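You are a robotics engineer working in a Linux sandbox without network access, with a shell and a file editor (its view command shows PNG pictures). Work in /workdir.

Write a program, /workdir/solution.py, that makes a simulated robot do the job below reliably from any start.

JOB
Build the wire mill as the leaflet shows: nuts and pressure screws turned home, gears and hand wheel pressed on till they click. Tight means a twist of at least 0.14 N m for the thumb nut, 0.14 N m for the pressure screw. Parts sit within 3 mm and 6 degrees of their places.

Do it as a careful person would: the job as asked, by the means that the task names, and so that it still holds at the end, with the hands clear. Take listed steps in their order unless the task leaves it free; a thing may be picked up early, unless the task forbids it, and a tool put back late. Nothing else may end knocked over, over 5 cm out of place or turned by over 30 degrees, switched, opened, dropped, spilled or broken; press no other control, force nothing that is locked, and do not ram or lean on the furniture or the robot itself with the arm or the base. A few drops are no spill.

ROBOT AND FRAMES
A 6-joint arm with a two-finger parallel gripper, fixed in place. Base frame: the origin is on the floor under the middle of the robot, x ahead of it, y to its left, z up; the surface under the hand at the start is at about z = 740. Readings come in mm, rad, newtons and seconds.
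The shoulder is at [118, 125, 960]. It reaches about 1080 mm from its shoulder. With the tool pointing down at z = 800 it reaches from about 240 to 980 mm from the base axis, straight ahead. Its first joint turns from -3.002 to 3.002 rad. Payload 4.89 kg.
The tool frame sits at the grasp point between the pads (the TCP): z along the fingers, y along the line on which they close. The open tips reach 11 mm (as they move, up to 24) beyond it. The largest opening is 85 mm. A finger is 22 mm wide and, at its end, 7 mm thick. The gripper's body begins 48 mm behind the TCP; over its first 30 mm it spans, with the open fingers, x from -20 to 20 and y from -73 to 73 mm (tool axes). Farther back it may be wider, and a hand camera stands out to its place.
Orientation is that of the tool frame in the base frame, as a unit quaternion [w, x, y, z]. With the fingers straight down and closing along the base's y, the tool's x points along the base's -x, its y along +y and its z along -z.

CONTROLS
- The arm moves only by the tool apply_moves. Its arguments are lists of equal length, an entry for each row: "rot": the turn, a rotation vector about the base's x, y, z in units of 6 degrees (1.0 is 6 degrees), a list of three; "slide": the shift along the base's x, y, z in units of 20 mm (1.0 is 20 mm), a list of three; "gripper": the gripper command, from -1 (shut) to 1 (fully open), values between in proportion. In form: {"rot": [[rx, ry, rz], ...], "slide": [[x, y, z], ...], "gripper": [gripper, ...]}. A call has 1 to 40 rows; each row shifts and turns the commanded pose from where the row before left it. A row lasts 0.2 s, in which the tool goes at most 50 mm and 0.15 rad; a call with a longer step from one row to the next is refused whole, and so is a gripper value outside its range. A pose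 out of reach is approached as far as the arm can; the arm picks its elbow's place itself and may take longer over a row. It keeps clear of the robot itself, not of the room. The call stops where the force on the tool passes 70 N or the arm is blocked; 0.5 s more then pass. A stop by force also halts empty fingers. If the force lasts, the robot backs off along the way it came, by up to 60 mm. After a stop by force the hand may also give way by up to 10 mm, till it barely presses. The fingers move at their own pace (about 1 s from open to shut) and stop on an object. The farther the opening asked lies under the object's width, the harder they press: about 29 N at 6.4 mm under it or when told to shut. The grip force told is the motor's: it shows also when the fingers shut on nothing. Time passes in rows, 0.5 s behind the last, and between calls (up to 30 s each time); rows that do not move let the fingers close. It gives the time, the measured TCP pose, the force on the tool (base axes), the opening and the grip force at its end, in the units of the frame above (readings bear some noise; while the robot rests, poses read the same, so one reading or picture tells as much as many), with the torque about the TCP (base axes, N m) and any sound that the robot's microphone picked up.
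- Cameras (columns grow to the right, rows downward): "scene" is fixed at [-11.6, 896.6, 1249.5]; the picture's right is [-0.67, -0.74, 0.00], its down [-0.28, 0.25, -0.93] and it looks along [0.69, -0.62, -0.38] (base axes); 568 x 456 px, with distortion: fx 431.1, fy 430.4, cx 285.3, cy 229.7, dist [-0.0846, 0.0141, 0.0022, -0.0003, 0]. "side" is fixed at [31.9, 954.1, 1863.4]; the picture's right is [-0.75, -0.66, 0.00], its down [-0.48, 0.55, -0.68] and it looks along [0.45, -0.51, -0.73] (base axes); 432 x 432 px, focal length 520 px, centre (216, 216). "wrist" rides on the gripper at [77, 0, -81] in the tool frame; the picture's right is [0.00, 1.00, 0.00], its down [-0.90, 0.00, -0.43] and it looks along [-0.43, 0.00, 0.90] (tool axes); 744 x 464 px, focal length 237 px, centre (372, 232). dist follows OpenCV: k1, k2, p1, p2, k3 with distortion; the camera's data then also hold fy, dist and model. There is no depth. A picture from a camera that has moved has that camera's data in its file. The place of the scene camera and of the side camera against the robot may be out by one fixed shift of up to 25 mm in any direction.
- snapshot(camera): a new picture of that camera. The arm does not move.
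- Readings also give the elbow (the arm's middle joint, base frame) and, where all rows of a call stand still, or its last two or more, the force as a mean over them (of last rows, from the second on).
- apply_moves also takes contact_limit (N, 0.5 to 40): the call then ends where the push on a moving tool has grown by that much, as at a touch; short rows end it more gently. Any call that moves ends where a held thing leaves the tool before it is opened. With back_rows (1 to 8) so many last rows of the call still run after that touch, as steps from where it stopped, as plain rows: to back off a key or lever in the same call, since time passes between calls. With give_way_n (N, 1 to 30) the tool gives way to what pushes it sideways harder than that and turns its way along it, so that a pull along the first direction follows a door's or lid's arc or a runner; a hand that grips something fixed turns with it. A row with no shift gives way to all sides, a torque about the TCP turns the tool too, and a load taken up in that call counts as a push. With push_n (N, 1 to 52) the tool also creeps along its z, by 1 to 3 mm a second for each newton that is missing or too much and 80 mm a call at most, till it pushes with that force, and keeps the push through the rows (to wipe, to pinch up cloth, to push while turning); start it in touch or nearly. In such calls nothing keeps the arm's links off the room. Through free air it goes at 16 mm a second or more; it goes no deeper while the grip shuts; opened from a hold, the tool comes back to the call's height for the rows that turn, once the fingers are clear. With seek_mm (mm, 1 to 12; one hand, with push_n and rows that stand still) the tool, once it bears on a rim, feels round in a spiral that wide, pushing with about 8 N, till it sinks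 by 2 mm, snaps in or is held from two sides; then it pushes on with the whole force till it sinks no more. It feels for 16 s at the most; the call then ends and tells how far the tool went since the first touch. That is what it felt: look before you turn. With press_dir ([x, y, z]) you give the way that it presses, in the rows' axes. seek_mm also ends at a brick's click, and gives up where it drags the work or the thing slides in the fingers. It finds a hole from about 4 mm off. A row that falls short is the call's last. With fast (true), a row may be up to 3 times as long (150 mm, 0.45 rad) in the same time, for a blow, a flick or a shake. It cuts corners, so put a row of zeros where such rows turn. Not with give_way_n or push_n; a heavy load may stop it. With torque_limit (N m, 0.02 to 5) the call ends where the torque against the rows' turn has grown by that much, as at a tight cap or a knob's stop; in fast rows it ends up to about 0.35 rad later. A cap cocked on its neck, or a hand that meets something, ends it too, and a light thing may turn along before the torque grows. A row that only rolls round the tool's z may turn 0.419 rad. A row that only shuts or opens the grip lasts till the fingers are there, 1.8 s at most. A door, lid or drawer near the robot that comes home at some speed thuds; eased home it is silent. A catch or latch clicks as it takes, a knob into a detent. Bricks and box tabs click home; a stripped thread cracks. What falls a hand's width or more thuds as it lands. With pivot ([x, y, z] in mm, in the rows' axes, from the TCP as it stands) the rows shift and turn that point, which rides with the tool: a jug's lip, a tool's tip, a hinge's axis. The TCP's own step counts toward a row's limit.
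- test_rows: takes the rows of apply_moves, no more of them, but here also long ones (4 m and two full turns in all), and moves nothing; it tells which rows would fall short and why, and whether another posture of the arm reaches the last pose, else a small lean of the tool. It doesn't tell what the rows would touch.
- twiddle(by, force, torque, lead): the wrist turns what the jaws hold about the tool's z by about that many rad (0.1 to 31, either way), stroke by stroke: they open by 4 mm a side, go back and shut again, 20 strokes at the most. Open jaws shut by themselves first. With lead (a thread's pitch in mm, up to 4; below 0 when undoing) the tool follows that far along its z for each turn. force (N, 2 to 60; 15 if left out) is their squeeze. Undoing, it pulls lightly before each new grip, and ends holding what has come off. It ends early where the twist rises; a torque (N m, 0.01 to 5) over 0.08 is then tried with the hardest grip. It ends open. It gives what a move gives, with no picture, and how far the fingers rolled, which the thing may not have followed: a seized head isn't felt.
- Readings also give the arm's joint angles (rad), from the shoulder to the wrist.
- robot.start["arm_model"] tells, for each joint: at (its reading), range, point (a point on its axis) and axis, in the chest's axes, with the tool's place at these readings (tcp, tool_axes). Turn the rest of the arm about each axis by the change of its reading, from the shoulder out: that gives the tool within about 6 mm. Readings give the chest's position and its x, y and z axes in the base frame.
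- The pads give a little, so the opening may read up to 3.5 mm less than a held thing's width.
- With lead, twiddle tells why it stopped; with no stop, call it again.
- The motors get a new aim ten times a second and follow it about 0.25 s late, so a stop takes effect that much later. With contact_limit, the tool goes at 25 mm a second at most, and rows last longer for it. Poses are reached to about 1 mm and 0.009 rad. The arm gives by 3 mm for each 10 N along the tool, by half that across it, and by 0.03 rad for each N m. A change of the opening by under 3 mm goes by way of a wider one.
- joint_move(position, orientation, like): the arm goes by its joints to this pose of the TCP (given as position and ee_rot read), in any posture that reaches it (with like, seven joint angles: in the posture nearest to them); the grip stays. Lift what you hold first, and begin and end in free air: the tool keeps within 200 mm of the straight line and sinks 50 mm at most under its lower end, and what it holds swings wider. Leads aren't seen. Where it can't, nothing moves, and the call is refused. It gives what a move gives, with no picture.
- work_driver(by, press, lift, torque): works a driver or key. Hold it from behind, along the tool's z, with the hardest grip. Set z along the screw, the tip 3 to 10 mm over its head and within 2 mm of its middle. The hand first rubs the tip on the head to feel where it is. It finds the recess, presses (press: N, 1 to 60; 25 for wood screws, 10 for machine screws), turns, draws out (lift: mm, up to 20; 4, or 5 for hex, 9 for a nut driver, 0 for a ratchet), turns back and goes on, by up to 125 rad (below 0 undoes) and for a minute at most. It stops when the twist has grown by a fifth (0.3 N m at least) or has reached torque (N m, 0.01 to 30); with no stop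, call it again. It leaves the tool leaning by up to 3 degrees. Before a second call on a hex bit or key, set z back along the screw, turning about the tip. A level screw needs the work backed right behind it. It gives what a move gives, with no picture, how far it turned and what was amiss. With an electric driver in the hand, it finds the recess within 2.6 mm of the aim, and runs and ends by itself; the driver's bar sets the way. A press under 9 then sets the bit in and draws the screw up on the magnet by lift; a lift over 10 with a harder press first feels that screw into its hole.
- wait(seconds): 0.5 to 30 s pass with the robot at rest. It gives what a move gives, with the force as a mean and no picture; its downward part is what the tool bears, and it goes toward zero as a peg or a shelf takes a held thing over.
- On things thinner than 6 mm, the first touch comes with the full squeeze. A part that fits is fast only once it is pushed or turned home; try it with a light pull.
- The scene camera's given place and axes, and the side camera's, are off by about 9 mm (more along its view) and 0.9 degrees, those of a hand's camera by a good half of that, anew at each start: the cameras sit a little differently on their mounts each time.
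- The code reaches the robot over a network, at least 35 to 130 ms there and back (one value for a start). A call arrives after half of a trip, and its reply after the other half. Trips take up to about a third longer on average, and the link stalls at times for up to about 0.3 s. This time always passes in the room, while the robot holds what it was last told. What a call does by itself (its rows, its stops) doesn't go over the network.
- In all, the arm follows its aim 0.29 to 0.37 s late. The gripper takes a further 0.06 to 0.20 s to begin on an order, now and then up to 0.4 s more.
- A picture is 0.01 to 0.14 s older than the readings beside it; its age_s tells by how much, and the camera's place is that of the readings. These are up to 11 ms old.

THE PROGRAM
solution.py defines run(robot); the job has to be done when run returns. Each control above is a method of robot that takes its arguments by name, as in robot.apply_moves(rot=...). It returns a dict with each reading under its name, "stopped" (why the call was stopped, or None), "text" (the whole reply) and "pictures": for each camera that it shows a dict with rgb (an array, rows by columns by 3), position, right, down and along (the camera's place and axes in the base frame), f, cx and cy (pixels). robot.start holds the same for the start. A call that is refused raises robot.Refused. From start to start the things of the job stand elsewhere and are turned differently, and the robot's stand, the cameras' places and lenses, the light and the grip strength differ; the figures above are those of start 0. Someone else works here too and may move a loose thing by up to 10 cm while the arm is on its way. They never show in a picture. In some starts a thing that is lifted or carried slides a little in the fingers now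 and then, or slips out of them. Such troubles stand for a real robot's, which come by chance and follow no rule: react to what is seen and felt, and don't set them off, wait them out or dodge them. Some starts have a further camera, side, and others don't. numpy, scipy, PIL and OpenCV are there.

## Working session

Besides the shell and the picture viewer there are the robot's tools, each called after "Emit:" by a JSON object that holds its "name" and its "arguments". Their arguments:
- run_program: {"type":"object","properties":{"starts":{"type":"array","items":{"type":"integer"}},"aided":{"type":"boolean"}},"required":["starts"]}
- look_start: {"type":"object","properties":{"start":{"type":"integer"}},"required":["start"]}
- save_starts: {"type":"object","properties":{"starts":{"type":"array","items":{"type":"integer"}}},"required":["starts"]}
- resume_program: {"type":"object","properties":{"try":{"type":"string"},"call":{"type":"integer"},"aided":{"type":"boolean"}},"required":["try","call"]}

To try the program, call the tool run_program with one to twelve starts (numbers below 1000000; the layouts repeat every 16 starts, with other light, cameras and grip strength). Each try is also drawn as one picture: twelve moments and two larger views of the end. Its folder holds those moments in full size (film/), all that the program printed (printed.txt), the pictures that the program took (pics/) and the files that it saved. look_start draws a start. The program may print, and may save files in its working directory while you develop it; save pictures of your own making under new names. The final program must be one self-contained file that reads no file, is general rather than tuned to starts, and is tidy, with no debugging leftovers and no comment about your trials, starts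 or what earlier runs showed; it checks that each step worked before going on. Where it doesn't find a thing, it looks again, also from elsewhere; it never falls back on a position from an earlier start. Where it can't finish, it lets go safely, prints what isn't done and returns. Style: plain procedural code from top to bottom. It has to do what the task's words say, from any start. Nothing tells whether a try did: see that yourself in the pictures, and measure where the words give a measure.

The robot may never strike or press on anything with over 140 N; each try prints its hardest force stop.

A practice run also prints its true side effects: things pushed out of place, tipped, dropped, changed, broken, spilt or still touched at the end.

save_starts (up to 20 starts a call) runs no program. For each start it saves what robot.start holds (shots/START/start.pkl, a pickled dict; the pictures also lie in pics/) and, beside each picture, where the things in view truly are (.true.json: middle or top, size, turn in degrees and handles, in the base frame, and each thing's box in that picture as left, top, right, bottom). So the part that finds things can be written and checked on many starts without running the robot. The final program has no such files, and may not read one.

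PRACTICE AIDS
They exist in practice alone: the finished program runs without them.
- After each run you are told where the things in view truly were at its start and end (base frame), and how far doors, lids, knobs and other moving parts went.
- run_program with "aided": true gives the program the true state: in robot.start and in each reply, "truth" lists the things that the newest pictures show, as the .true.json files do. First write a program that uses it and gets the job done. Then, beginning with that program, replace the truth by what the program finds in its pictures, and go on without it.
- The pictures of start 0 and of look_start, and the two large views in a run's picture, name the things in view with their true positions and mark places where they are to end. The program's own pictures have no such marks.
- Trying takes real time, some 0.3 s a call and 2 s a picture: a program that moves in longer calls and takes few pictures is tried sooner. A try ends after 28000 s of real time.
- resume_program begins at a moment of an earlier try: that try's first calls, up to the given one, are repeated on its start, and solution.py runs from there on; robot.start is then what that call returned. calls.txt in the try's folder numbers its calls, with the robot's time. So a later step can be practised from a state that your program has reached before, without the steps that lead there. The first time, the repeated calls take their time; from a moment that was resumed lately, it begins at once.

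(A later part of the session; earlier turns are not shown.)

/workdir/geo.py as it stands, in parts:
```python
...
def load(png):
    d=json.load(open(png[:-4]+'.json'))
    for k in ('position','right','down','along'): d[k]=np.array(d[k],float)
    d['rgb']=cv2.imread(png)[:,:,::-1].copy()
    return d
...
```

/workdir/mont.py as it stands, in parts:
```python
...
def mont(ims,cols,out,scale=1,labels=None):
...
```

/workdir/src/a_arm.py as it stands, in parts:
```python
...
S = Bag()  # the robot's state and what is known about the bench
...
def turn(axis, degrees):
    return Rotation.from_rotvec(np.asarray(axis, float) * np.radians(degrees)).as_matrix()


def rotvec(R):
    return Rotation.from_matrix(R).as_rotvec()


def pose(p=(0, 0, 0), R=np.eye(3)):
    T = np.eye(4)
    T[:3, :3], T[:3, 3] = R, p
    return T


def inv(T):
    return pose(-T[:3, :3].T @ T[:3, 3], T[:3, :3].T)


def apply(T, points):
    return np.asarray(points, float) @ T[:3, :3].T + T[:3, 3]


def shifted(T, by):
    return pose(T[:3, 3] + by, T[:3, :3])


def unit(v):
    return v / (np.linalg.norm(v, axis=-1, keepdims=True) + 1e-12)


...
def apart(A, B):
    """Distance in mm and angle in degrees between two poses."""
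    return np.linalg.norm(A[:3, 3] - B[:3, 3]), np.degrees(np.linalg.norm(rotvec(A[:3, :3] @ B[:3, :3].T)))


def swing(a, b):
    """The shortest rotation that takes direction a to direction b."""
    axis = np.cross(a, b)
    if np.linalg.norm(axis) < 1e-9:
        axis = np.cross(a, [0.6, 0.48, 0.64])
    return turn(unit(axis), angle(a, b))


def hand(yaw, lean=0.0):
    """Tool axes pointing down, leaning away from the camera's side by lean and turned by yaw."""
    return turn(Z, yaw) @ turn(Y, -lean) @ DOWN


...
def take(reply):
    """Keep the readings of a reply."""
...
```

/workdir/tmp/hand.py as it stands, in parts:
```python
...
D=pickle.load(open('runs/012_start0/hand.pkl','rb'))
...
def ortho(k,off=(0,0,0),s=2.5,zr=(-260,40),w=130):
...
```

View /workdir/tmp/a.png

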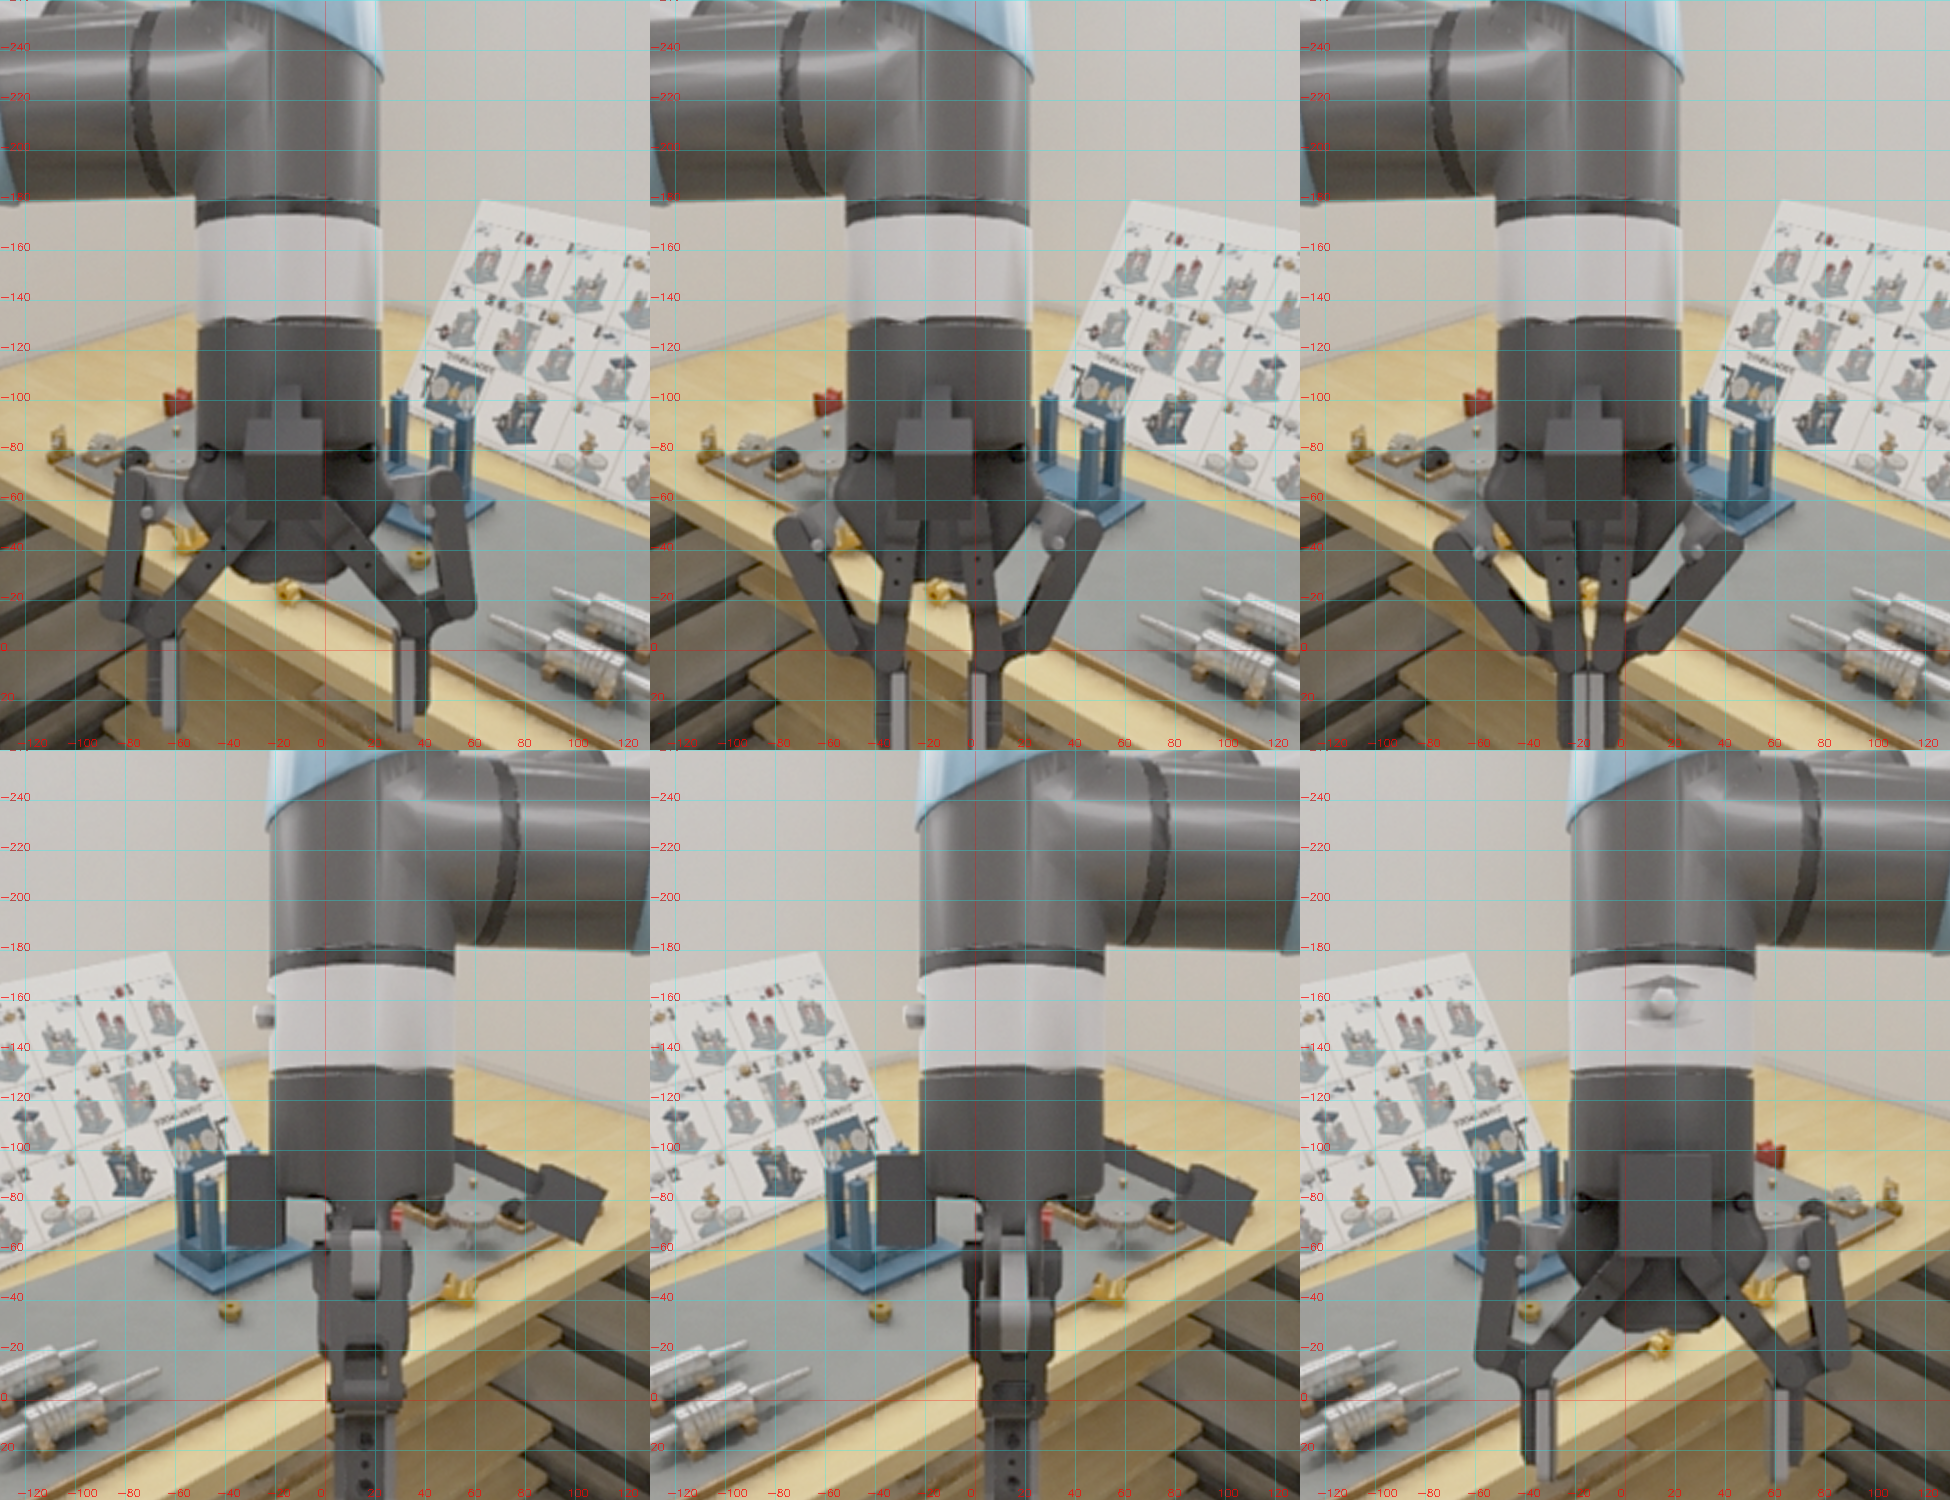

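```bash
cd /workdir && cat > tmp/hand2.py <<'E'
exec(open('/workdir/tmp/hand.py').read().split("if __name__")[0])
c=D[0][3]; T=D[0][2]
off=T[:3,:3]@[0,-14.5,20.5]
mont([ortho(k,off,5,(-120,40),100)[:, 400:] for k in (0,1,2)]+[ortho(5,off,5,(-120,40),100)[:,300:900]],4,'tmp/a.png',.8)
E
python3 tmp/hand2.py
```

```text
(no output)
```

View /workdir/tmp/a.png

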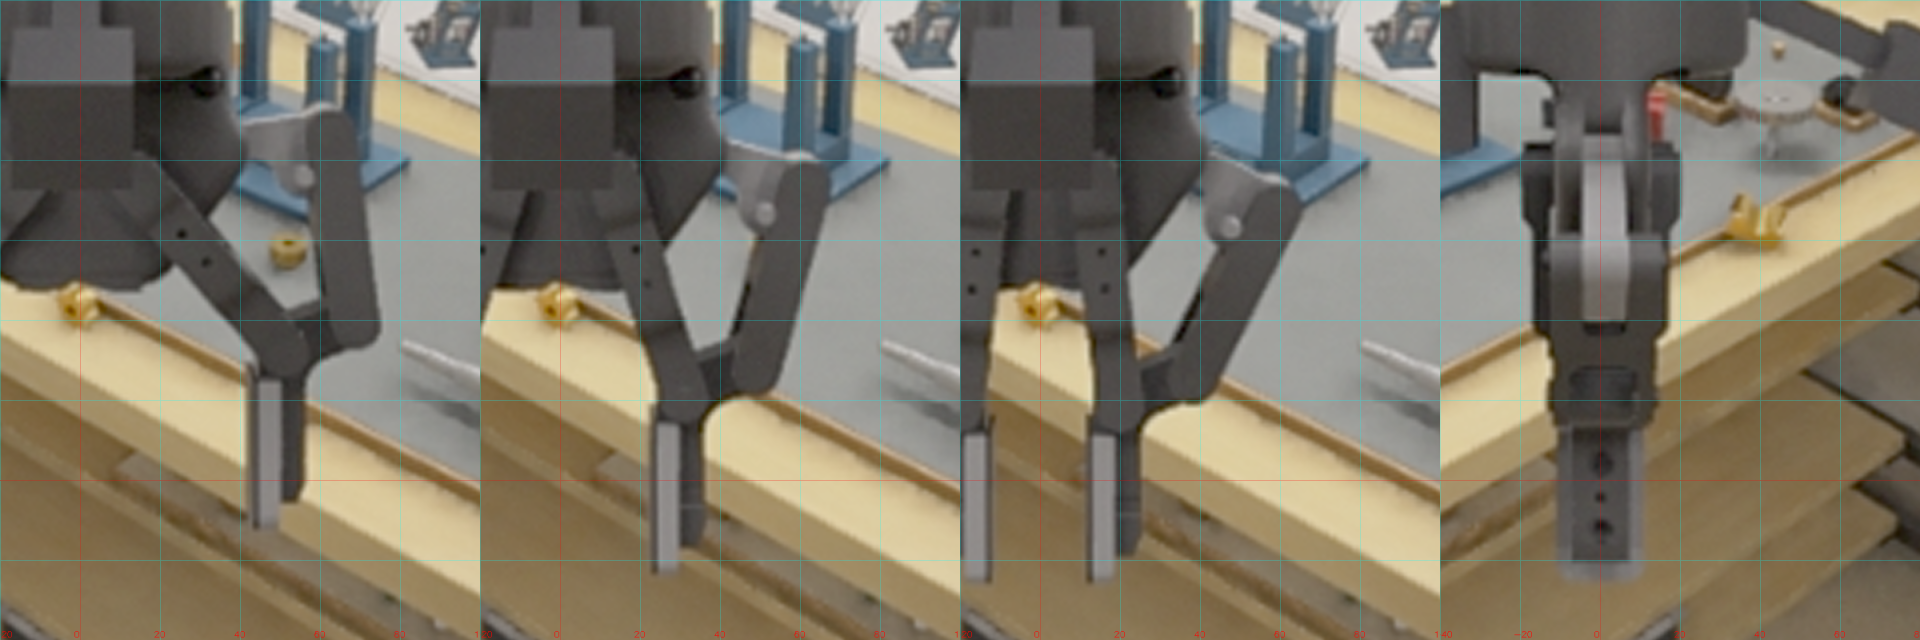

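```bash
cd /workdir
cat > src/b_shapes.py <<'E'


# ---------------------------------------------------------------- shapes
# A shape is a set of convex solids, with points along its sharp edges and along the axes of its round sides.

def shape(step=2.5):
    return Bag(step=step, solids=[], edges=[], sides=[])


def samples(s, length):
    n = max(1, round(length / s.step))
    return [((i + 0.5) / n, length / n) for i in range(n)]


def line(s, a, b):
    a, way = np.array(a, float), np.subtract(b, a)
    s.edges += [[*(a + u * way), *unit(way), size] for u, size in samples(s, np.linalg.norm(way))]


def arc(s, r, z, at=np.eye(4), start=0, end=360, share=1.0):
    for u, size in samples(s, r * np.radians(end - start)):
        out = turn(Z, start + u * (end - start))
        s.edges.append([*apply(at, r * out[:, 0] + z * Z), *at[:3, :3] @ out[:, 1], size * share])


def corners(low, high):
    return np.array(list(product(*zip(low, high))), float)


def box(s, low, high, edges=True):
    c = corners(low, high)
    s.solids.append(c)
    for a, b in combinations(c, 2):
        if edges and np.count_nonzero(a - b) == 1:
            line(s, a, b)


def rod(s, r, z0, z1, at=np.eye(4), rims=None):
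    ring = np.array([r * turn(Z, a)[:, 0] for a in range(0, 360, 20)])
    s.solids.append(apply(at, np.vstack([ring + z0 * Z, ring + z1 * Z])))
    for z in (z0, z1) if rims is None else rims:
        arc(s, r, z, at)
    s.sides += [[*apply(at, (z0 + u * (z1 - z0)) * Z), *at[:3, 2], side * r, size]
                for u, size in samples(s, z1 - z0) for side in (1, -1)]


def toothed(s, root, tip, z0, z1):
    rod(s, tip, z0, z1, rims=())
    s.solids[-1][:, :2] *= root / tip
    s.outer = s.solids[-1] * (tip / root, tip / root, 1)
    for r, z in product((root, tip), (z0, z1)):
        arc(s, r, z, share=0.35)


def planes_of(solids):
    """The faces of convex solids as an array of plane equations, 20 for each solid."""
    return np.array([np.resize(np.unique(ConvexHull(c).equations.round(5), axis=0), (20, 4)) for c in solids])


def surface(solids, step):
    points = []
    for c in solids:
        for a, b, d in c[ConvexHull(c).simplices]:
            n = int(max(np.linalg.norm([b - a, d - a, d - b], axis=1)) / step * 1.5) + 1
            i, j = np.triu_indices(n + 1)
            points.append(a + np.outer(i / n, b - a) + np.outer((n - j) / n, d - a))
    points = np.vstack(points)
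    return points[np.unique((points / step).round(), axis=0, return_index=True)[1]]


def finish(s, **more):
    s.edges, s.sides = np.reshape(s.edges, (-1, 7)), np.reshape(s.sides, (-1, 8))
    s.planes = planes_of(s.solids)
    solids = s.solids + ([s.outer] if hasattr(s, "outer") else [])
    s.skin = surface(solids, max(2.5, s.step / 2))
    s.hull = np.vstack(solids)[ConvexHull(np.vstack(solids)).vertices]
    s.radius = np.linalg.norm(s.hull, axis=1).max()
    s.sketches = {}
    vars(s).update(more)
    return s


def block_shape(height, notches):
    """A slider with an H-shaped plan; notches holds 1 for a half bore on top and -1 for one below."""
    s, h, r = shape(), height / 2, 7.4
    half_bore = pose(R=turn(Y, 90))
    for sx, sy in product((1, -1), (1, -1)):
        plan = np.array([(0, 12.4), (8.5, 12.4), (8.5, 16.8), (11.3, 16.8)]) * (sx, sy)
        box(s, (*plan[1], -h), (*plan[3], h), edges=False)
        for p in plan[1:]:
            line(s, (*p, -h), (*p, h))
        for side in (1, -1):
            path = [*plan, (11.3 * sx, r * sy * (side in notches))] + [(0, r * sy)] * (side in notches)
            for a, b in zip(path, path[1:]):
                line(s, (*a, side * h), (*b, side * h))
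    for side, x in product(notches, (11.3, -11.3)):
        arc(s, r, x, shifted(half_bore, side * (h + 0.4) * Z), 93 - 90 * side - 180, 87 - 90 * side)
    cuts = [(-12.4, 0), (-r, 0), (-5.2, 4.9), (0, 7), (5.2, 4.9), (r, 0), (12.4, 0)]
    for pair in zip(cuts, cuts[1:]):
        s.solids.append(np.array([(x, y, side * (h - depth * (side in notches)))
                                  for x in (11.3, -11.3) for y, depth in pair for side in (1, -1)]))
    return s


def frame_shape():
    s = shape(5)
    box(s, (-53.5, -64, 0), (53.5, 64, 11))
    box(s, (-26, -34, 11), (26, 34, 28))
    for sy in (1, -1):
        box(s, (-13, 34 * sy, 11), (13, 50 * sy, 33.5), edges=False)
        for y in (34, 50):
            line(s, (-13, y * sy, 33.5), (13, y * sy, 33.5))
        for sx in (1, -1):
            box(s, (13 * sx, 34 * sy, 11), (29 * sx, 50 * sy, 110.4))
            r, top = (3, 136) if sx == sy else (2.5, 117.5)
            rod(s, r, 110.4, top, pose((21 * sx, 42 * sy, 0)), rims=[top])
    return s


def nut_shape():
    s = shape(2)
    rod(s, 11.0, -3, 6.8)
    rod(s, 7, -6.8, -3)
    for z in (-6.8, 6.8):
        arc(s, 3.1, z)
    return s


def plate_shape():
    s = shape(4)
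    box(s, (-28.9, -53.7, -10), (28.9, 53.7, -0.4))
    rod(s, 8, -0.4, 21.5)
    rod(s, 4.8, 21.5, 39)
    for x, y, z in product((-21, 0, 21), (-42, 42), (-10, -0.4)):
        arc(s, 3.3 if x else 4.36, z, pose((x, y, 0)))
    return s


def roll_shape(steps):
    """A roll with its gear end along z; steps gives the radius and the end of each seat."""
    s, z = shape(3.5), 54.5
    rod(s, 16, -29, 29)
    rod(s, 7, -54.5, -29)
    rod(s, 7, 29, z)
    for r, end in steps:
        rod(s, r, z, end)
        z = end
    return s


def gear_shape():
    s = shape()
    toothed(s, 14.6, 18, -7, 7)
    for z in (-7, 7):
        arc(s, 5.7, z)
    return s


def wheel_shape():
    s = shape(4)
    rod(s, 36, -4.5, 4.5)
    rod(s, 11, -6.2, 10)
    rod(s, 4.5, 4.5, 36.4, pose((31, 0, 0)))
    for z in (-6.2, 10):
        arc(s, 4.15, z)
    return s


def screw_shape():
    s = shape(3)
    toothed(s, 23, 26, -5, 5)
    rod(s, 8.9, 5, 6.4, rims=[6.4])
    rod(s, 4, -40.2, -5)
    return s


def pinion_shape():
    s = shape()
    toothed(s, 12.5, 15.5, -18, -8.3)
    rod(s, 8.8, -8.3, 19.5)
    rod(s, 4, -28, 28, pose((0, 0, 12.8), turn(Y, 90)))
    arc(s, 5, -18)
    return s
E
cat > src/c_sight.py <<'E'


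# ---------------------------------------------------------------- the hand

def tip_reach(gap):
    """How far the fingertips stand out beyond the TCP."""
    return np.sqrt(57.1 ** 2 - (gap / 2 - 5) ** 2) - 32.7


def hand_boxes(gap, closed=None):
    """Boxes round the hand as (low, high) corners in the tool frame, taking in the way from gap to closed."""
    closed = gap if closed is None else closed
    inner, h, t = closed / 2, gap / 2, tip_reach(closed)
    finger = [((-11, inner, t - 38), (11, h + 7.3, t)), ((-7.5, inner + 7, t - 38), (7.5, h + 13.7, t - 6.3)),
              ((-14, inner, t - 60), (14, h + 15, t - 38)), ((-14, inner, t - 60), (14, h + 32, t - 43)),
              ((-17, max(inner, 6), -62), (17, min(75, h + 46), t - 58)), ((-19.5, 6, -92), (19.5, 75, -62))]
    other = [((a[0], -b[1], a[2]), (b[0], -a[1], b[2])) for a, b in finger]
    return np.array(finger + other + [((-15, -42, -101), (15, 42, -48)), ((-38, -40, -200), (38, 40, -101)),
                                      ((-54, -18, -118), (-31, 18, -82)), ((37, -16, -125), (97, 16, -82))])


def carried(planes, T):
    """Plane equations taken along by a pose."""
    normals = planes[..., :3] @ T[:3, :3].T
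    return np.concatenate([normals, planes[..., 3:] - (normals @ T[:3, 3])[..., None]], axis=-1)


# ---------------------------------------------------------------- pictures and edges

def view_of(picture):
    """A picture of the wrist camera with what is needed to measure in it."""
    axes = Rotation.from_matrix(np.transpose([picture[k] for k in ("right", "down", "along")])).as_matrix()
    rgb = np.asarray(picture["rgb"], np.uint8)
    tones = cv2.GaussianBlur(np.sqrt(rgb.astype(np.float32) + 8) * 2000, (0, 0), 0.6).astype(np.uint16)
    return Bag(rig=pose(picture["position"], axes), tool=S.mill @ S.tool, rgb=rgb, tones=tones, f=picture["f"],
               centre=np.array([picture["cx"], picture["cy"]]) - 0.5, size=np.array(rgb.shape[1::-1]),
               fingers=[corners(*b) for b in hand_boxes(S.gap)[:-3]])


def snapshot():
    return view_of(S.robot.snapshot(camera="wrist")["pictures"]["wrist"])


def camera(view):
    return inv(S.mill) @ view.rig @ S.mount


def project(view, points):
    """Pixels and depths of points."""
    c = apply(inv(camera(view)), points)
    depth = np.maximum(c[..., 2], 1.0)
    return c[..., :2] / depth[..., None] * view.f + view.centre, depth


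def hidden(planes, points, eye, skin=0.15):
    """Which points have one of the solids between them and the eye."""
    flat = planes.reshape(-1, 4).T.astype(np.float32)
    a = (np.float32(points) @ flat[:3] + flat[3] + np.float32(skin)).reshape(len(points), *planes.shape[:2])
    b = (np.float32(eye - points) @ flat[:3] + np.float32(1e-6)).reshape(a.shape)
    t = -a / np.where(b == 0, np.float32(1e-9), b)
    return (np.where(b < 0, t, 0).max(2) < np.where(b >= 0, t, 1).min(2)).any(1)


def outline(s, eye):
    """The edge points of a shape that an eye sees, in the shape's frame: places, directions and lengths."""
    centre, axis, r = s.sides[:, :3], s.sides[:, 3:6], s.sides[:, 6:7]
    out = eye - centre - axis * np.sum((eye - centre) * axis, axis=1, keepdims=True)
    k = abs(r) / (np.linalg.norm(out, axis=1, keepdims=True) + 1e-9)
    limb = centre + abs(r) * k * unit(out) + r * np.sqrt(abs(1 - k * k)) * np.cross(axis, unit(out))
    rows = np.vstack([s.edges, np.hstack([limb, axis, s.sides[:, 7:]])[k[:, 0] < 1]])
    return rows[~hidden(s.planes, rows[:, :3], eye)]


def screens(view, centre, radius, but):
    """The solids of the hand and of other things that may hide something round a centre."""
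    if not hasattr(view, "planes"):
        view.planes = planes_of(view.fingers)
    eye = camera(view)[:3, 3]
    planes = [carried(view.planes, inv(S.mill) @ view.tool)]
    for thing in S.things:
        if thing is not but and thing.pose is not None:
            p = thing.pose[:3, 3]
            along = np.clip((p - eye) @ unit(centre - eye), 0, np.linalg.norm(centre - eye))
            if np.linalg.norm(eye + along * unit(centre - eye) - p) < radius + thing.shape.radius:
                planes.append(carried(thing.shape.planes, thing.pose))
    return np.vstack(planes)


def seen_edges(s, T, view, but):
    """The rows of outline that show in a view when the shape stands at T."""
    eye = camera(view)[:3, 3]
    rows = outline(s, apply(inv(T), eye))
    uv, depth = project(view, apply(T, rows[:, :3]))
    rows = rows[(depth > 30) & (uv > 4).all(1) & (uv < view.size - 5).all(1)]
    return rows[~hidden(screens(view, T[:3, 3], s.radius, but), apply(T, rows[:, :3]), eye, 0.6)]


def find_edges(view, uv, normal, span):
    """Look across each predicted edge for the real one: its offset in pixels, its contrast and how well it runs."""
    steps = np.arange(-span - 1, span + 1.01, 0.5)
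    along = normal[:, ::-1] * (1, -1)
    grid = uv[:, None, None] + steps[:, None, None] * normal[:, None, None] + [[-1], [0], [1]] * along[:, None, None]
    strip = cv2.remap(view.tones, np.float32(grid).reshape(len(uv), -1, 2), None, cv2.INTER_CUBIC,
                      borderMode=cv2.BORDER_REPLICATE).reshape(len(uv), -1, 3, 3).astype(np.float32) / 100
    mean = (strip[:, :, 0] + strip[:, :, 1] + strip[:, :, 2]) / 3
    slope = np.linalg.norm(mean[:, 2:] - mean[:, :-2], axis=2)
    peaks = slope[:, 1:-1] * ((slope[:, 1:-1] >= slope[:, :-2]) & (slope[:, 1:-1] > slope[:, 2:]))
    i, n = (np.sqrt(peaks) * np.exp(-(steps[2:-2] / span) ** 2)).argmax(1), np.arange(len(uv))
    a, b, c = slope[n, i], slope[n, i + 1], slope[n, i + 2]
    offset = steps[i + 2] + 0.5 * np.clip(0.5 * (a - c) / np.minimum(a - 2 * b + c, -1e-6), -1, 1)
    across = np.linalg.norm(strip[n, i + 2, 2] - strip[n, i + 2, 0], axis=1) / 2
    return offset, peaks[n, i], b * b / (b * b + 4 * across * across + 1e-6)


def measure(view, rows, T, span):
    """Compare edge rows of a shape at T with a view."""
    points = apply(T, rows[:, :3])
    uv, depth = project(view, points)
    run = (project(view, points + 0.1 * rows[:, 3:6] @ T[:3, :3].T)[0] - uv) * 10
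    normal = unit(run[:, ::-1] * (-1, 1))
    offset, contrast, straight = find_edges(view, uv, normal, span)
    R = camera(view)[:3, :3]
    pull = np.c_[normal * view.f, -np.sum(normal * (uv - view.centre), axis=1)] / depth[:, None] @ R.T
    return Bag(points=points, uv=uv, pull=pull, offset=offset, contrast=contrast, straight=straight,
               pixels=np.linalg.norm(run, axis=1) * rows[:, 6])


def nudge(T, step):
    return pose(T[:3, 3] + step[:3], Rotation.from_rotvec(step[3:]).as_matrix() @ T[:3, :3])


def fit(s, T, views, spans=(4, 3, 2, 1.5), slack=(5, 5, 5, 15, 15, 15), axes=np.eye(3), but=None, mount=False):
    """Move a shape onto its edges in the views. slack: how far it may be from T, in mm and degrees along axes."""
    scale = np.r_[slack[:3], np.radians(slack[3:]), [4 if mount else 1e-6] * 3, [0.015 if mount else 1e-9] * 3]
    basis = block_diag(axes, axes, np.eye(6)) * scale
    gone = np.r_[np.zeros(6), S.mount[:3, 3] / 4 * mount, rotvec(S.mount[:3, :3]) / 0.015 * mount]
    for i, span in enumerate(spans):
        if i % 3 == 0:
            seen = [(view, rows) for view in views for rows in [seen_edges(s, T, view, but)] if len(rows) > 3]
        if not seen:
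            break
        rows_j, offsets, weights = [], [], []
        for view, rows in seen:
            m, C = measure(view, rows, T, span), camera(view)
            rows_j.append(np.hstack([m.pull, np.cross(m.points - T[:3, 3], m.pull), -m.pull @ C[:3, :3],
                                     -np.cross(m.points - C[:3, 3], m.pull) @ C[:3, :3]]))
            offsets.append(m.offset)
            weights.append(np.minimum(m.pixels, 5) * m.straight * m.contrast ** 2 / (m.contrast ** 2 + 100))
        J, offset, weight = np.vstack(rows_j) @ basis, np.concatenate(offsets), np.concatenate(weights)
        step = np.zeros(12)
        for k in (0.6, 0.4, 0.3, 0.2, 0.2):
            JW = J.T * (weight / (1 + ((offset - J @ step) / (k * span)) ** 2))
            step = np.linalg.solve(JW @ J + np.eye(12), JW @ offset - gone)
        gone += step
        T = nudge(T, (basis @ step)[:6])
        if mount:
            S.mount = S.mount @ nudge(np.eye(4), (basis @ step)[6:])
    return T


def agreement(s, T, views, but=None):
    """How many pixels of a shape's edges should show in the views, and how many of them do."""
    due = found = 0.0
    for view in views:
        rows = seen_edges(s, T, view, but)
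        if len(rows):
            m = measure(view, rows, T, 2)
            due += m.pixels.sum()
            found += m.pixels @ (m.straight * m.contrast ** 2 / (m.contrast ** 2 + 25) / (1 + (m.offset / 0.9) ** 4))
    return due, found
E
sed -i '1,5d' src/a_arm.py && cat > src/0_head.py <<'E'
"""Builds the wire mill from its parts, as the leaflet shows."""
from itertools import combinations, product
from types import SimpleNamespace as Bag

import cv2
import numpy as np
from scipy.linalg import block_diag
from scipy.spatial import ConvexHull
from scipy.spatial.transform import Rotation
E
head -5 src/a_arm.py
cat > dev.py <<'E'
"""offline harness: exec(open('dev.py').read())"""
import os; os.environ['OPENBLAS_NUM_THREADS']='1'
import sys,glob,json,pickle,time; sys.path.insert(0,'/workdir')
for _f in sorted(glob.glob('/workdir/src/*.py')): exec(compile(open(_f).read(),_f,'exec'))
import geo; from mont import mont
np.set_printoptions(precision=2,suppress=True,linewidth=170)
NOM=pose((77,0,-81),np.array([[0,1,0],[-.90,0,-.43],[-.43,0,.90]]).T)
def rundir(k): return glob.glob(f'/workdir/runs/01[01]_start{k}')[0]
def start_of(k): return pickle.load(open(f'/workdir/shots/{k}/start.pkl','rb'))
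def truth_of(k):
    d=json.load(open(glob.glob(f'/workdir/shots/{k}/**/*scene.true.json',recursive=True)[0])); return d['things'] if isinstance(d,dict) else d
def true_mill(k):
    g=[t for t in truth_of(k) if t['name']=='black steel gear'][0]; R=turn(Z,g['yaw']); return pose(np.array(g['centre'])-R@[-150,-285,15],R)
def rig_of(p): return pose(p['position'],Rotation.from_matrix(np.transpose([p[k] for k in('right','down','along')])).as_matrix())
def mount_of(st):
    w,x,y,z=st['ee_rot']; return inv(pose(st['position'],Rotation.from_quat([x,y,z,w]).as_matrix()))@rig_of(st['pictures']['wrist'])
def load_views(k,which=None):
    st=start_of(k); N=mount_of(st); d=rundir(k); fs=sorted(glob.glob(d+'/pics/*_wrist.png'))[1:]
    L=[l.split() for l in open(d+'/printed.txt') if l.startswith('PIC')]; V=[]
    for i,(f,l) in enumerate(zip(fs,L)):
        if which is not None and i not in which: continue
        p=geo.load(f); S.tool=inv(S.mill)@rig_of(p)@inv(N); S.gap=85; v=view_of(p); v.tag=l[1]
        if l[2][0]=='[': v.at=np.array(json.loads(l[2]))
        V.append(v)
    return V
def overlay(s,T,view,k=3,pad=8,but=None,size=None):
    rows=seen_edges(s,T,view,but)
    if len(rows)==0: return np.zeros((20,20,3),np.uint8)
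    m=measure(view,rows,T,2); lo=np.maximum(m.uv.min(0).astype(int)-pad,0); hi=m.uv.max(0).astype(int)+pad
    im=view.rgb[lo[1]:hi[1],lo[0]:hi[0],::-1]
    if size: k=size/max(im.shape[:2])
    im=cv2.resize(im,None,fx=k,fy=k,interpolation=cv2.INTER_CUBIC)
    for q,e,g in zip(m.uv,m.offset,m.contrast):
        cv2.circle(im,tuple((((q-lo+.5)*k-.5)*16).astype(int)),14,(0,255,0) if abs(e)<.8 and g>4 else (255,0,255),-1,cv2.LINE_AA,4)
    return im[::-1,::-1].copy()
E
cat > tmp/t1.py <<'E'
exec(open('/workdir/dev.py').read())
t=time.time(); F=finish(frame_shape()); print(time.time()-t,len(F.edges),len(F.skin))
out={}
for k in range(16):
    S.mill=true_mill(k); S.mount=np.eye(4); S.things=[]; V=load_views(k,range(15)); t=time.time()
    T=fit(F,np.eye(4),V[:1],(8,6,4,3,2),(10,10,10,1,1,5))
    for n in range(2,6): T=fit(F,T,V[:n],(8,5,3),(10,10,10,.01,.01,5),mount=True)
    T=fit(F,T,V[:5],(3,2,1.5),(10,10,10,1,1,5),mount=True); a=(T[:3,3].copy(),np.degrees(rotvec(T[:3,:3]))); m0=S.mount
    T=fit(F,T,V,(3,2,1.5),(10,10,10,1,1,5),mount=True)
    print(k,*a,'|',T[:3,3],np.degrees(rotvec(T[:3,:3])),S.mount[:3,3],np.degrees(rotvec(S.mount[:3,:3])),np.round(apart(m0,S.mount),2),np.array([np.divide(*agreement(F,T,[v])[::-1]) for v in V[:5]]),round(time.time()-t,1))
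    out[k]=(S.mill@T,S.mount)
pickle.dump(out,open('tmp/cal.pkl','wb'))
E
python3 tmp/t1.py
```

```text
# ---------------------------------------------------------------- poses
# Poses are 4x4 matrices in mm. Once the mill is found, all of them are in the mill's frame: the origin is
# under the middle of the mill on the mat, x points away from the robot and y runs along the rolls.

0.4703831672668457 754 10957
0 [-0.3   0.02 -0.87] [-0.2  -0.02  0.15] | [-0.25  0.14 -0.31] [-0.08 -0.03 -0.02] [1.25 2.53 4.67] [ 0.17 -0.28 -0.3 ] [0.78 0.21] [0.69 0.73 0.7  0.73 0.69] 1.0
1 [-0.6   0.15 -0.49] [-0.04  0.19  0.02] | [-0.64  0.16 -0.07] [-0.04  0.18  0.06] [-3.05 -5.88 -9.15] [0.09 0.49 0.2 ] [0.56 0.13] [0.7  0.66 0.64 0.71 0.71] 1.1
2 [-0.25 -0.22 -0.77] [-0.06  0.05 -0.05] | [-0.29 -0.22  0.21] [-0.01  0.05  0.  ] [ 4.21  0.18 -1.82] [0.08 0.48 0.87] [1.68 0.32] [0.69 0.72 0.69 0.75 0.72] 1.0
3 [-0.24  0.24 -0.21] [-0.01  0.08 -0.03] | [-0.15  0.26  0.07] [-0.04  0.   -0.  ] [ 0.03 -0.06  6.91] [-0.83 -0.48 -0.05] [0.62 0.15] [0.71 0.68 0.65 0.73 0.67] 1.0
4 [-0.52  0.25 -0.09] [-0.09  0.19 -0.09] | [-0.32  0.21 -0.16] [-0.03  0.07  0.05] [2.33 4.98 6.92] [ 0.01  0.22 -0.18] [0.52 0.17] [0.7  0.66 0.65 0.67 0.67] 1.0
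5 [-0.24 -0.17 -0.15] [-0.14 -0.01  0.04] | [-0.11 -0.12  0.07] [-0.05 -0.04 -0.  ] [-3.09 -3.09  1.79] [0.35 0.59 0.36] [0.7  0.16] [0.71 0.74 0.7  0.75 0.72] 1.0
6 [ 0.09 -0.29 -0.55] [-0.07 -0.06 -0.13] | [-0.04 -0.27 -0.04] [-0.07  0.03 -0.03] [2.72 4.62 4.39] [-0.06  0.24  0.  ] [0.7  0.14] [0.69 0.71 0.72 0.75 0.7 ] 1.0
7 [0.14 0.28 0.06] [ 0.06  0.13 -0.24] | [0.21 0.13 0.21] [-0.03  0.07 -0.  ] [ 4.56  2.76 -3.06] [ 0.16 -0.8  -0.11] [0.48 0.29] [0.71 0.69 0.67 0.72 0.72] 1.0
8 [-0.65  0.05 -0.26] [-0.08  0.22  0.08] | [-0.55  0.04 -0.29] [-0.08  0.18 -0.  ] [ 3.58 -0.83  5.89] [ 0.35  0.46 -0.1 ] [0.47 0.12] [0.61 0.59 0.58 0.66 0.62] 1.1
9 [-7.05 -5.78  5.16] [-2.02  2.96  1.6 ] | [-5.71 -4.92  4.66] [-1.88  2.47  1.5 ] [ 5.71 16.06  2.01] [ 2.14  0.14 -2.25] [1.71 0.52] [0.66 0.66 0.4  0.21 0.17] 1.0
10 [-0.72 -0.04  0.13] [-0.06  0.24 -0.13] | [-0.66 -0.1   0.19] [-0.08  0.21  0.04] [-1.93  3.29 -1.84] [-0.04 -0.02 -0.28] [0.7  0.25] [0.67 0.68 0.65 0.68 0.64] 1.1
11 [-0.17 -0.24 -1.22] [-0.13  0.18  0.55] | [-0.07 -0.1  -1.04] [-0.07  0.11 -0.06] [  1.93  -2.62 -10.85] [-0.38 -0.25 -0.34] [0.86 0.55] [0.63 0.55 0.55 0.65 0.71] 1.0
12 [ 0.08  0.02 -1.16] [-0.05  0.06 -0.13] | [ 0.05 -0.06 -0.19] [-0.12 -0.01 -0.02] [-5.72 -2.5  -1.48] [ 0.68 -0.26 -0.11] [1.2  0.22] [0.73 0.75 0.69 0.74 0.75] 1.0
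13 [-0.18 -0.28 -0.46] [-0.16  0.07 -0.09] | [-0.16 -0.24 -0.54] [-0.14  0.06 -0.03] [-6.11  0.55  1.1 ] [ 0.56 -0.1   0.17] [0.47 0.12] [0.6  0.6  0.53 0.65 0.61] 1.0
14 [-0.45  0.25  0.05] [-0.06  0.16  0.08] | [-0.29  0.29  0.02] [-0.06  0.07  0.04] [4.45 2.6  1.59] [ 0.2  -0.53  0.19] [0.68 0.14] [0.64 0.64 0.59 0.7  0.67] 1.0
15 [-5.21 -4.22  0.84] [-0.76  0.87  0.35] | [-4.02 -3.05 -0.78] [-0.29  0.29 -0.06] [ 4.63 -6.58 -1.26] [-0.02 -0.    0.14] [3.59 0.89] [0.68 0.62 0.34 0.25 0.08] 1.0
```

```bash
cd /workdir && cat >> src/c_sight.py <<'E'


# ---------------------------------------------------------------- searching for a shape

SPIRAL = np.array([turn(Z, 137.508 * i) @ turn(Y, np.degrees(np.arccos(1 - (i + 0.5) / 60))) @ Z for i in range(120)])


def sketch(s, k):
    """64 evenly spread edge rows of a shape, as seen from the k-th direction of SPIRAL."""
    if k not in s.sketches:
        rows = outline(s, SPIRAL[k] * max(220, 2 * s.radius))
        total = np.cumsum(rows[:, 6])
        s.sketches[k] = np.c_[rows[np.searchsorted(total, (np.arange(64) + 0.5) / 64 * total[-1]), :6],
                              np.full(64, total[-1] / 64)]
    return s.sketches[k]


def edge_maps(view, middle, half, cell):
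    """How much each cell round a pixel looks like an edge, for 8 directions of its normal."""
    size = int(2 * half * cell) + 1
    crop = cv2.warpAffine(view.tones, np.c_[np.eye(2), half * cell - middle], (size, size),
                          borderMode=cv2.BORDER_REPLICATE).astype(np.float32) / 100
    gx, gy = cv2.Sobel(crop, -1, 1, 0) / 8, cv2.Sobel(crop, -1, 0, 1) / 8
    xx, xy, yy = [cv2.GaussianBlur(g.sum(2), (0, 0), 0.6) for g in (gx * gx, gx * gy, gy * gy)]
    maps, disc = [], np.ones((int(cell / 1.5) * 2 + 1,) * 2, np.uint8)
    for a in np.arange(8) * np.pi / 8:
        c, s = float(np.cos(a)), float(np.sin(a))
        across = c * c * xx + 2 * c * s * xy + s * s * yy
        edge = cv2.GaussianBlur(cv2.dilate(across / (across + 6 * (xx + yy - across) + 40), disc), (0, 0), 0.5 * cell)
        edge = cv2.warpAffine(edge, np.c_[np.eye(2) / cell, [0, 0]], (2 * half + 1,) * 2)
        maps.append(edge - 0.5 * cv2.GaussianBlur(edge, (0, 0), 3) - 0.15)
    return np.array(maps)


def search(s, views, poses, shifts, keep=5):
    """Try every pose with every shift in the views; returns the best few that differ from each other."""
    poses, scores = np.array(poses), np.zeros((len(poses), len(shifts)), np.float32)
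    R, middle = poses[:, :3, :3], poses[:, :3, 3].mean(0)
    for view in views:
        towards = np.einsum("hij,hi->hj", R, camera(view)[:3, 3] - poses[:, :3, 3])
        rows = np.array([sketch(s, k) for k in (towards @ SPIRAL.T).argmax(1)])
        points = rows[..., :3] @ R.transpose(0, 2, 1) + poses[:, None, :3, 3]
        uv, (centre, depth) = project(view, points)[0], project(view, middle)
        run = (project(view, points + 0.1 * rows[..., 3:6] @ R.transpose(0, 2, 1))[0] - uv) * 10
        cell = np.clip(s.radius / 16 * view.f / depth, 1, 4)
        cells, moves = (uv - centre) / cell, (project(view, middle + shifts)[0] - centre) / cell
        moves = np.clip(moves, -40, 40).round().astype(int)
        cells = np.clip(cells, -70, 70).round().astype(int)
        half = abs(cells).max() + abs(moves).max() + 1
        maps, n = edge_maps(view, centre, half, cell).ravel(), 2 * half + 1
        bins = (np.arctan2(run[..., 0], -run[..., 1]) * 8 / np.pi).round().astype(int) % 8
        index = ((bins * n + cells[..., 1] + half) * n + cells[..., 0] + half).astype(np.int32)
        moves, back = np.unique((moves @ (1, n)).astype(np.int32), return_inverse=True)
        weight = np.float32(np.linalg.norm(run, axis=2) * rows[..., 6] * ((uv > 0) & (uv < view.size)).all(2))
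        for h in range(len(poses)):
            scores[h] += (weight[h] @ maps.take(index[h, :, None] + moves))[back]
    best = []
    for h in np.argsort(-scores.max(1)):
        T = shifted(poses[h], shifts[scores[h].argmax()])
        if all(mismatch(s, T, other) > 0.25 * s.radius for other in best):
            best.append(T)
        if len(best) == keep:
            break
    return best


def grid(reach, step, heights=(0,)):
    steps = np.arange(-round(reach / step), round(reach / step) + 1) * step
    return np.array([(x, y, z) for x in steps for y in steps for z in heights if np.hypot(x, y) <= reach + step / 2])


def twin(s, T, near):
    """Of the poses that look the same as T, the one that is turned least from near."""
    if s.round:
        options = [swing(near[:3, 2], T[:3, :3] @ F[:, 2]) @ near[:3, :3] for F in s.twins]
    else:
        options = [T[:3, :3] @ F for F in s.twins]
    return pose(T[:3, 3], max(options, key=lambda R: np.sum(R * near[:3, :3])))


def mismatch(s, A, B):
    """The farthest that a corner of a shape moves between two poses."""
    return np.linalg.norm(apply(twin(s, A, B), s.hull) - apply(B, s.hull), axis=1).max()
E
cat > src/d_find.py <<'E'


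# ---------------------------------------------------------------- finding the mill

HALF_TURNS = [np.eye(3), turn(Z, 180), turn(X, 180), turn(Y, 180)]
FRAME = finish(frame_shape(), round=False, twins=HALF_TURNS[:2])
LEVEL = (8, 8, 8, 1e-3, 1e-3, 5)


def align(views):
    """Set the mill's place and the wrist camera's seat so that all views of the mill's frame agree."""
    marks = []
    for view in views:
        T = search(FRAME, [view], [np.eye(4)], grid(30, 2.5), 1)[0]
        T = fit(FRAME, T, [view], (8, 6, 4, 3, 2), (15, 15, 15, 3, 3, 3))
        marks.append(project(view, apply(T, FRAME.skin[::200]))[0])
    mill = S.mill

    def errors(x):
        S.mill, S.mount = mill @ pose(x[:3], turn(Z, x[3])), nudge(np.eye(4), x[4:] * np.repeat([4, 0.015], 3))
        return np.r_[np.ravel([project(v, FRAME.skin[::200])[0] - uv for v, uv in zip(views, marks)]), x[4:]]

    errors(least_squares(errors, np.zeros(10), loss="soft_l1").x)
    S.mill = S.mill @ fit(FRAME, np.eye(4), views, (4, 3, 2, 1.5), LEVEL, mount=True)
E
sed -i 's/^from scipy.spatial import ConvexHull/from scipy.optimize import least_squares\n&/' src/0_head.py
cat > tmp/t1.py <<'E'
exec(open('/workdir/dev.py').read())
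out={}; F=FRAME
for k in range(16):
    M=S.mill=true_mill(k); S.mount=np.eye(4); S.things=[]; V=load_views(k,range(15)); t=time.time()
    align(V[:5]); T=inv(M)@S.mill; a=(T[:3,3].copy(),np.degrees(rotvec(T[:3,:3]))[2].round(2)); m0=S.mount
    S.mill=S.mill@fit(F,np.eye(4),V,(3,2,1.5),LEVEL,mount=True); T=inv(M)@S.mill
    e=apply(m0,[0,10,120])-apply(S.mount,[0,10,120])
    print(k,*a,'|',T[:3,3],S.mount[:3,3],np.degrees(rotvec(S.mount[:3,:3])),e,np.array([np.divide(*agreement(F,np.eye(4),[v])[::-1]) for v in V[:5]]),round(time.time()-t,1))
    out[k]=(S.mill,S.mount)
pickle.dump(out,open('tmp/cal.pkl','wb'))
S.mill,S.mount=out[8]; V=load_views(8,range(5))
mont([overlay(F,np.eye(4),v,size=600) for v in V[:3]],3,'tmp/a.png')
E
python3 tmp/t1.py
```

```text
0 [-0.3   0.21 -0.76] 0.01 | [-0.28  0.2  -0.33] [1.2  2.58 4.68] [ 0.18 -0.28 -0.29] [-0.   -0.28 -0.45] [0.69 0.73 0.7  0.72 0.68] 1.0
1 [-0.34  0.22 -0.59] -0.07 | [-0.43  0.2  -0.12] [-3.07 -6.14 -9.1 ] [0.05 0.5  0.21] [ 0.05 -0.3  -0.3 ] [0.7  0.66 0.64 0.7  0.71] 1.0
2 [-0.19 -0.17 -0.78] -0.09 | [-0.23 -0.21  0.21] [ 4.2   0.07 -1.78] [0.06 0.48 0.87] [-0.04 -0.98 -0.34] [0.68 0.72 0.69 0.74 0.73] 1.0
3 [-0.13  0.27 -0.23] 0.04 | [-0.12  0.3   0.13] [ 0.01 -0.05  6.88] [-0.84 -0.48 -0.05] [-0.11 -0.3  -0.37] [0.71 0.68 0.65 0.73 0.67] 0.9
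4 [-0.28  0.35 -0.23] -0.11 | [-0.25  0.25 -0.15] [2.38 4.88 6.87] [-0.01  0.21 -0.19] [-0.07  0.03 -0.62] [0.69 0.65 0.63 0.67 0.67] 0.7
5 [-0.23 -0.02  0.03] -0.1 | [-0.14 -0.08  0.07] [-3.13 -3.    1.79] [0.37 0.59 0.36] [-0.04  0.01 -0.6 ] [0.72 0.74 0.7  0.76 0.72] 0.9
6 [ 0.02 -0.21 -0.42] -0.19 | [ 0.01 -0.21 -0.07] [2.69 4.58 4.42] [-0.07  0.24  0.  ] [-0.1  -0.12 -0.57] [0.69 0.72 0.72 0.76 0.7 ] 1.1
7 [ 0.31  0.24 -0.08] -0.37 | [0.29 0.17 0.13] [ 4.57  2.63 -2.99] [ 0.14 -0.8  -0.11] [-0.13 -0.07 -0.49] [0.7  0.69 0.67 0.72 0.74] 0.9
8 [-0.4   0.14 -0.43] 0.0 | [-0.35  0.12 -0.37] [ 3.57 -1.16  5.98] [ 0.3   0.45 -0.1 ] [-0.01 -0.07 -0.53] [0.6  0.59 0.58 0.64 0.62] 1.1
9 [-0.93 -0.09 -0.07] 0.05 | [-0.84 -0.08 -0.04] [4.16 6.13 2.27] [-0.03  0.04  0.33] [ 0.07  0.1  -0.9 ] [0.66 0.65 0.62 0.66 0.66] 0.8
10 [-0.39  0.05 -0.13] -0.25 | [-0.41 -0.    0.09] [-1.93  2.89 -1.75] [-0.11 -0.03 -0.28] [ 0.03 -0.08 -0.73] [0.66 0.68 0.63 0.65 0.67] 0.8
11 [ 0.1  -0.15 -1.4 ] 0.29 | [ 0.06 -0.05 -1.06] [  1.94  -2.76 -10.84] [-0.4  -0.27 -0.32] [-0.06 -0.29 -0.1 ] [0.64 0.54 0.54 0.64 0.69] 0.8
12 [ 0.14  0.04 -1.11] -0.13 | [ 0.06  0.05 -0.19] [-5.77 -2.45 -1.48] [ 0.69 -0.26 -0.1 ] [-0.22 -0.8  -0.12] [0.73 0.74 0.69 0.74 0.74] 1.0
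13 [-0.1  -0.07 -0.6 ] -0.19 | [-0.09 -0.03 -0.64] [-6.09  0.39  1.13] [ 0.54 -0.1   0.19] [ 0.01 -0.   -0.54] [0.6  0.6  0.53 0.65 0.61] 1.1
14 [-0.24  0.36 -0.08] 0.01 | [-0.2   0.36  0.02] [4.44 2.48 1.62] [ 0.17 -0.53  0.19] [-0.   -0.02 -0.64] [0.64 0.64 0.59 0.69 0.67] 1.0
15 [-0.49  0.37 -0.15] -0.01 | [-0.44  0.36 -0.2 ] [ 6.9  -4.89 -0.01] [-0.23  0.15  0.29] [-0.11  0.14 -0.48] [0.66 0.69 0.62 0.7  0.7 ] 1.1
```

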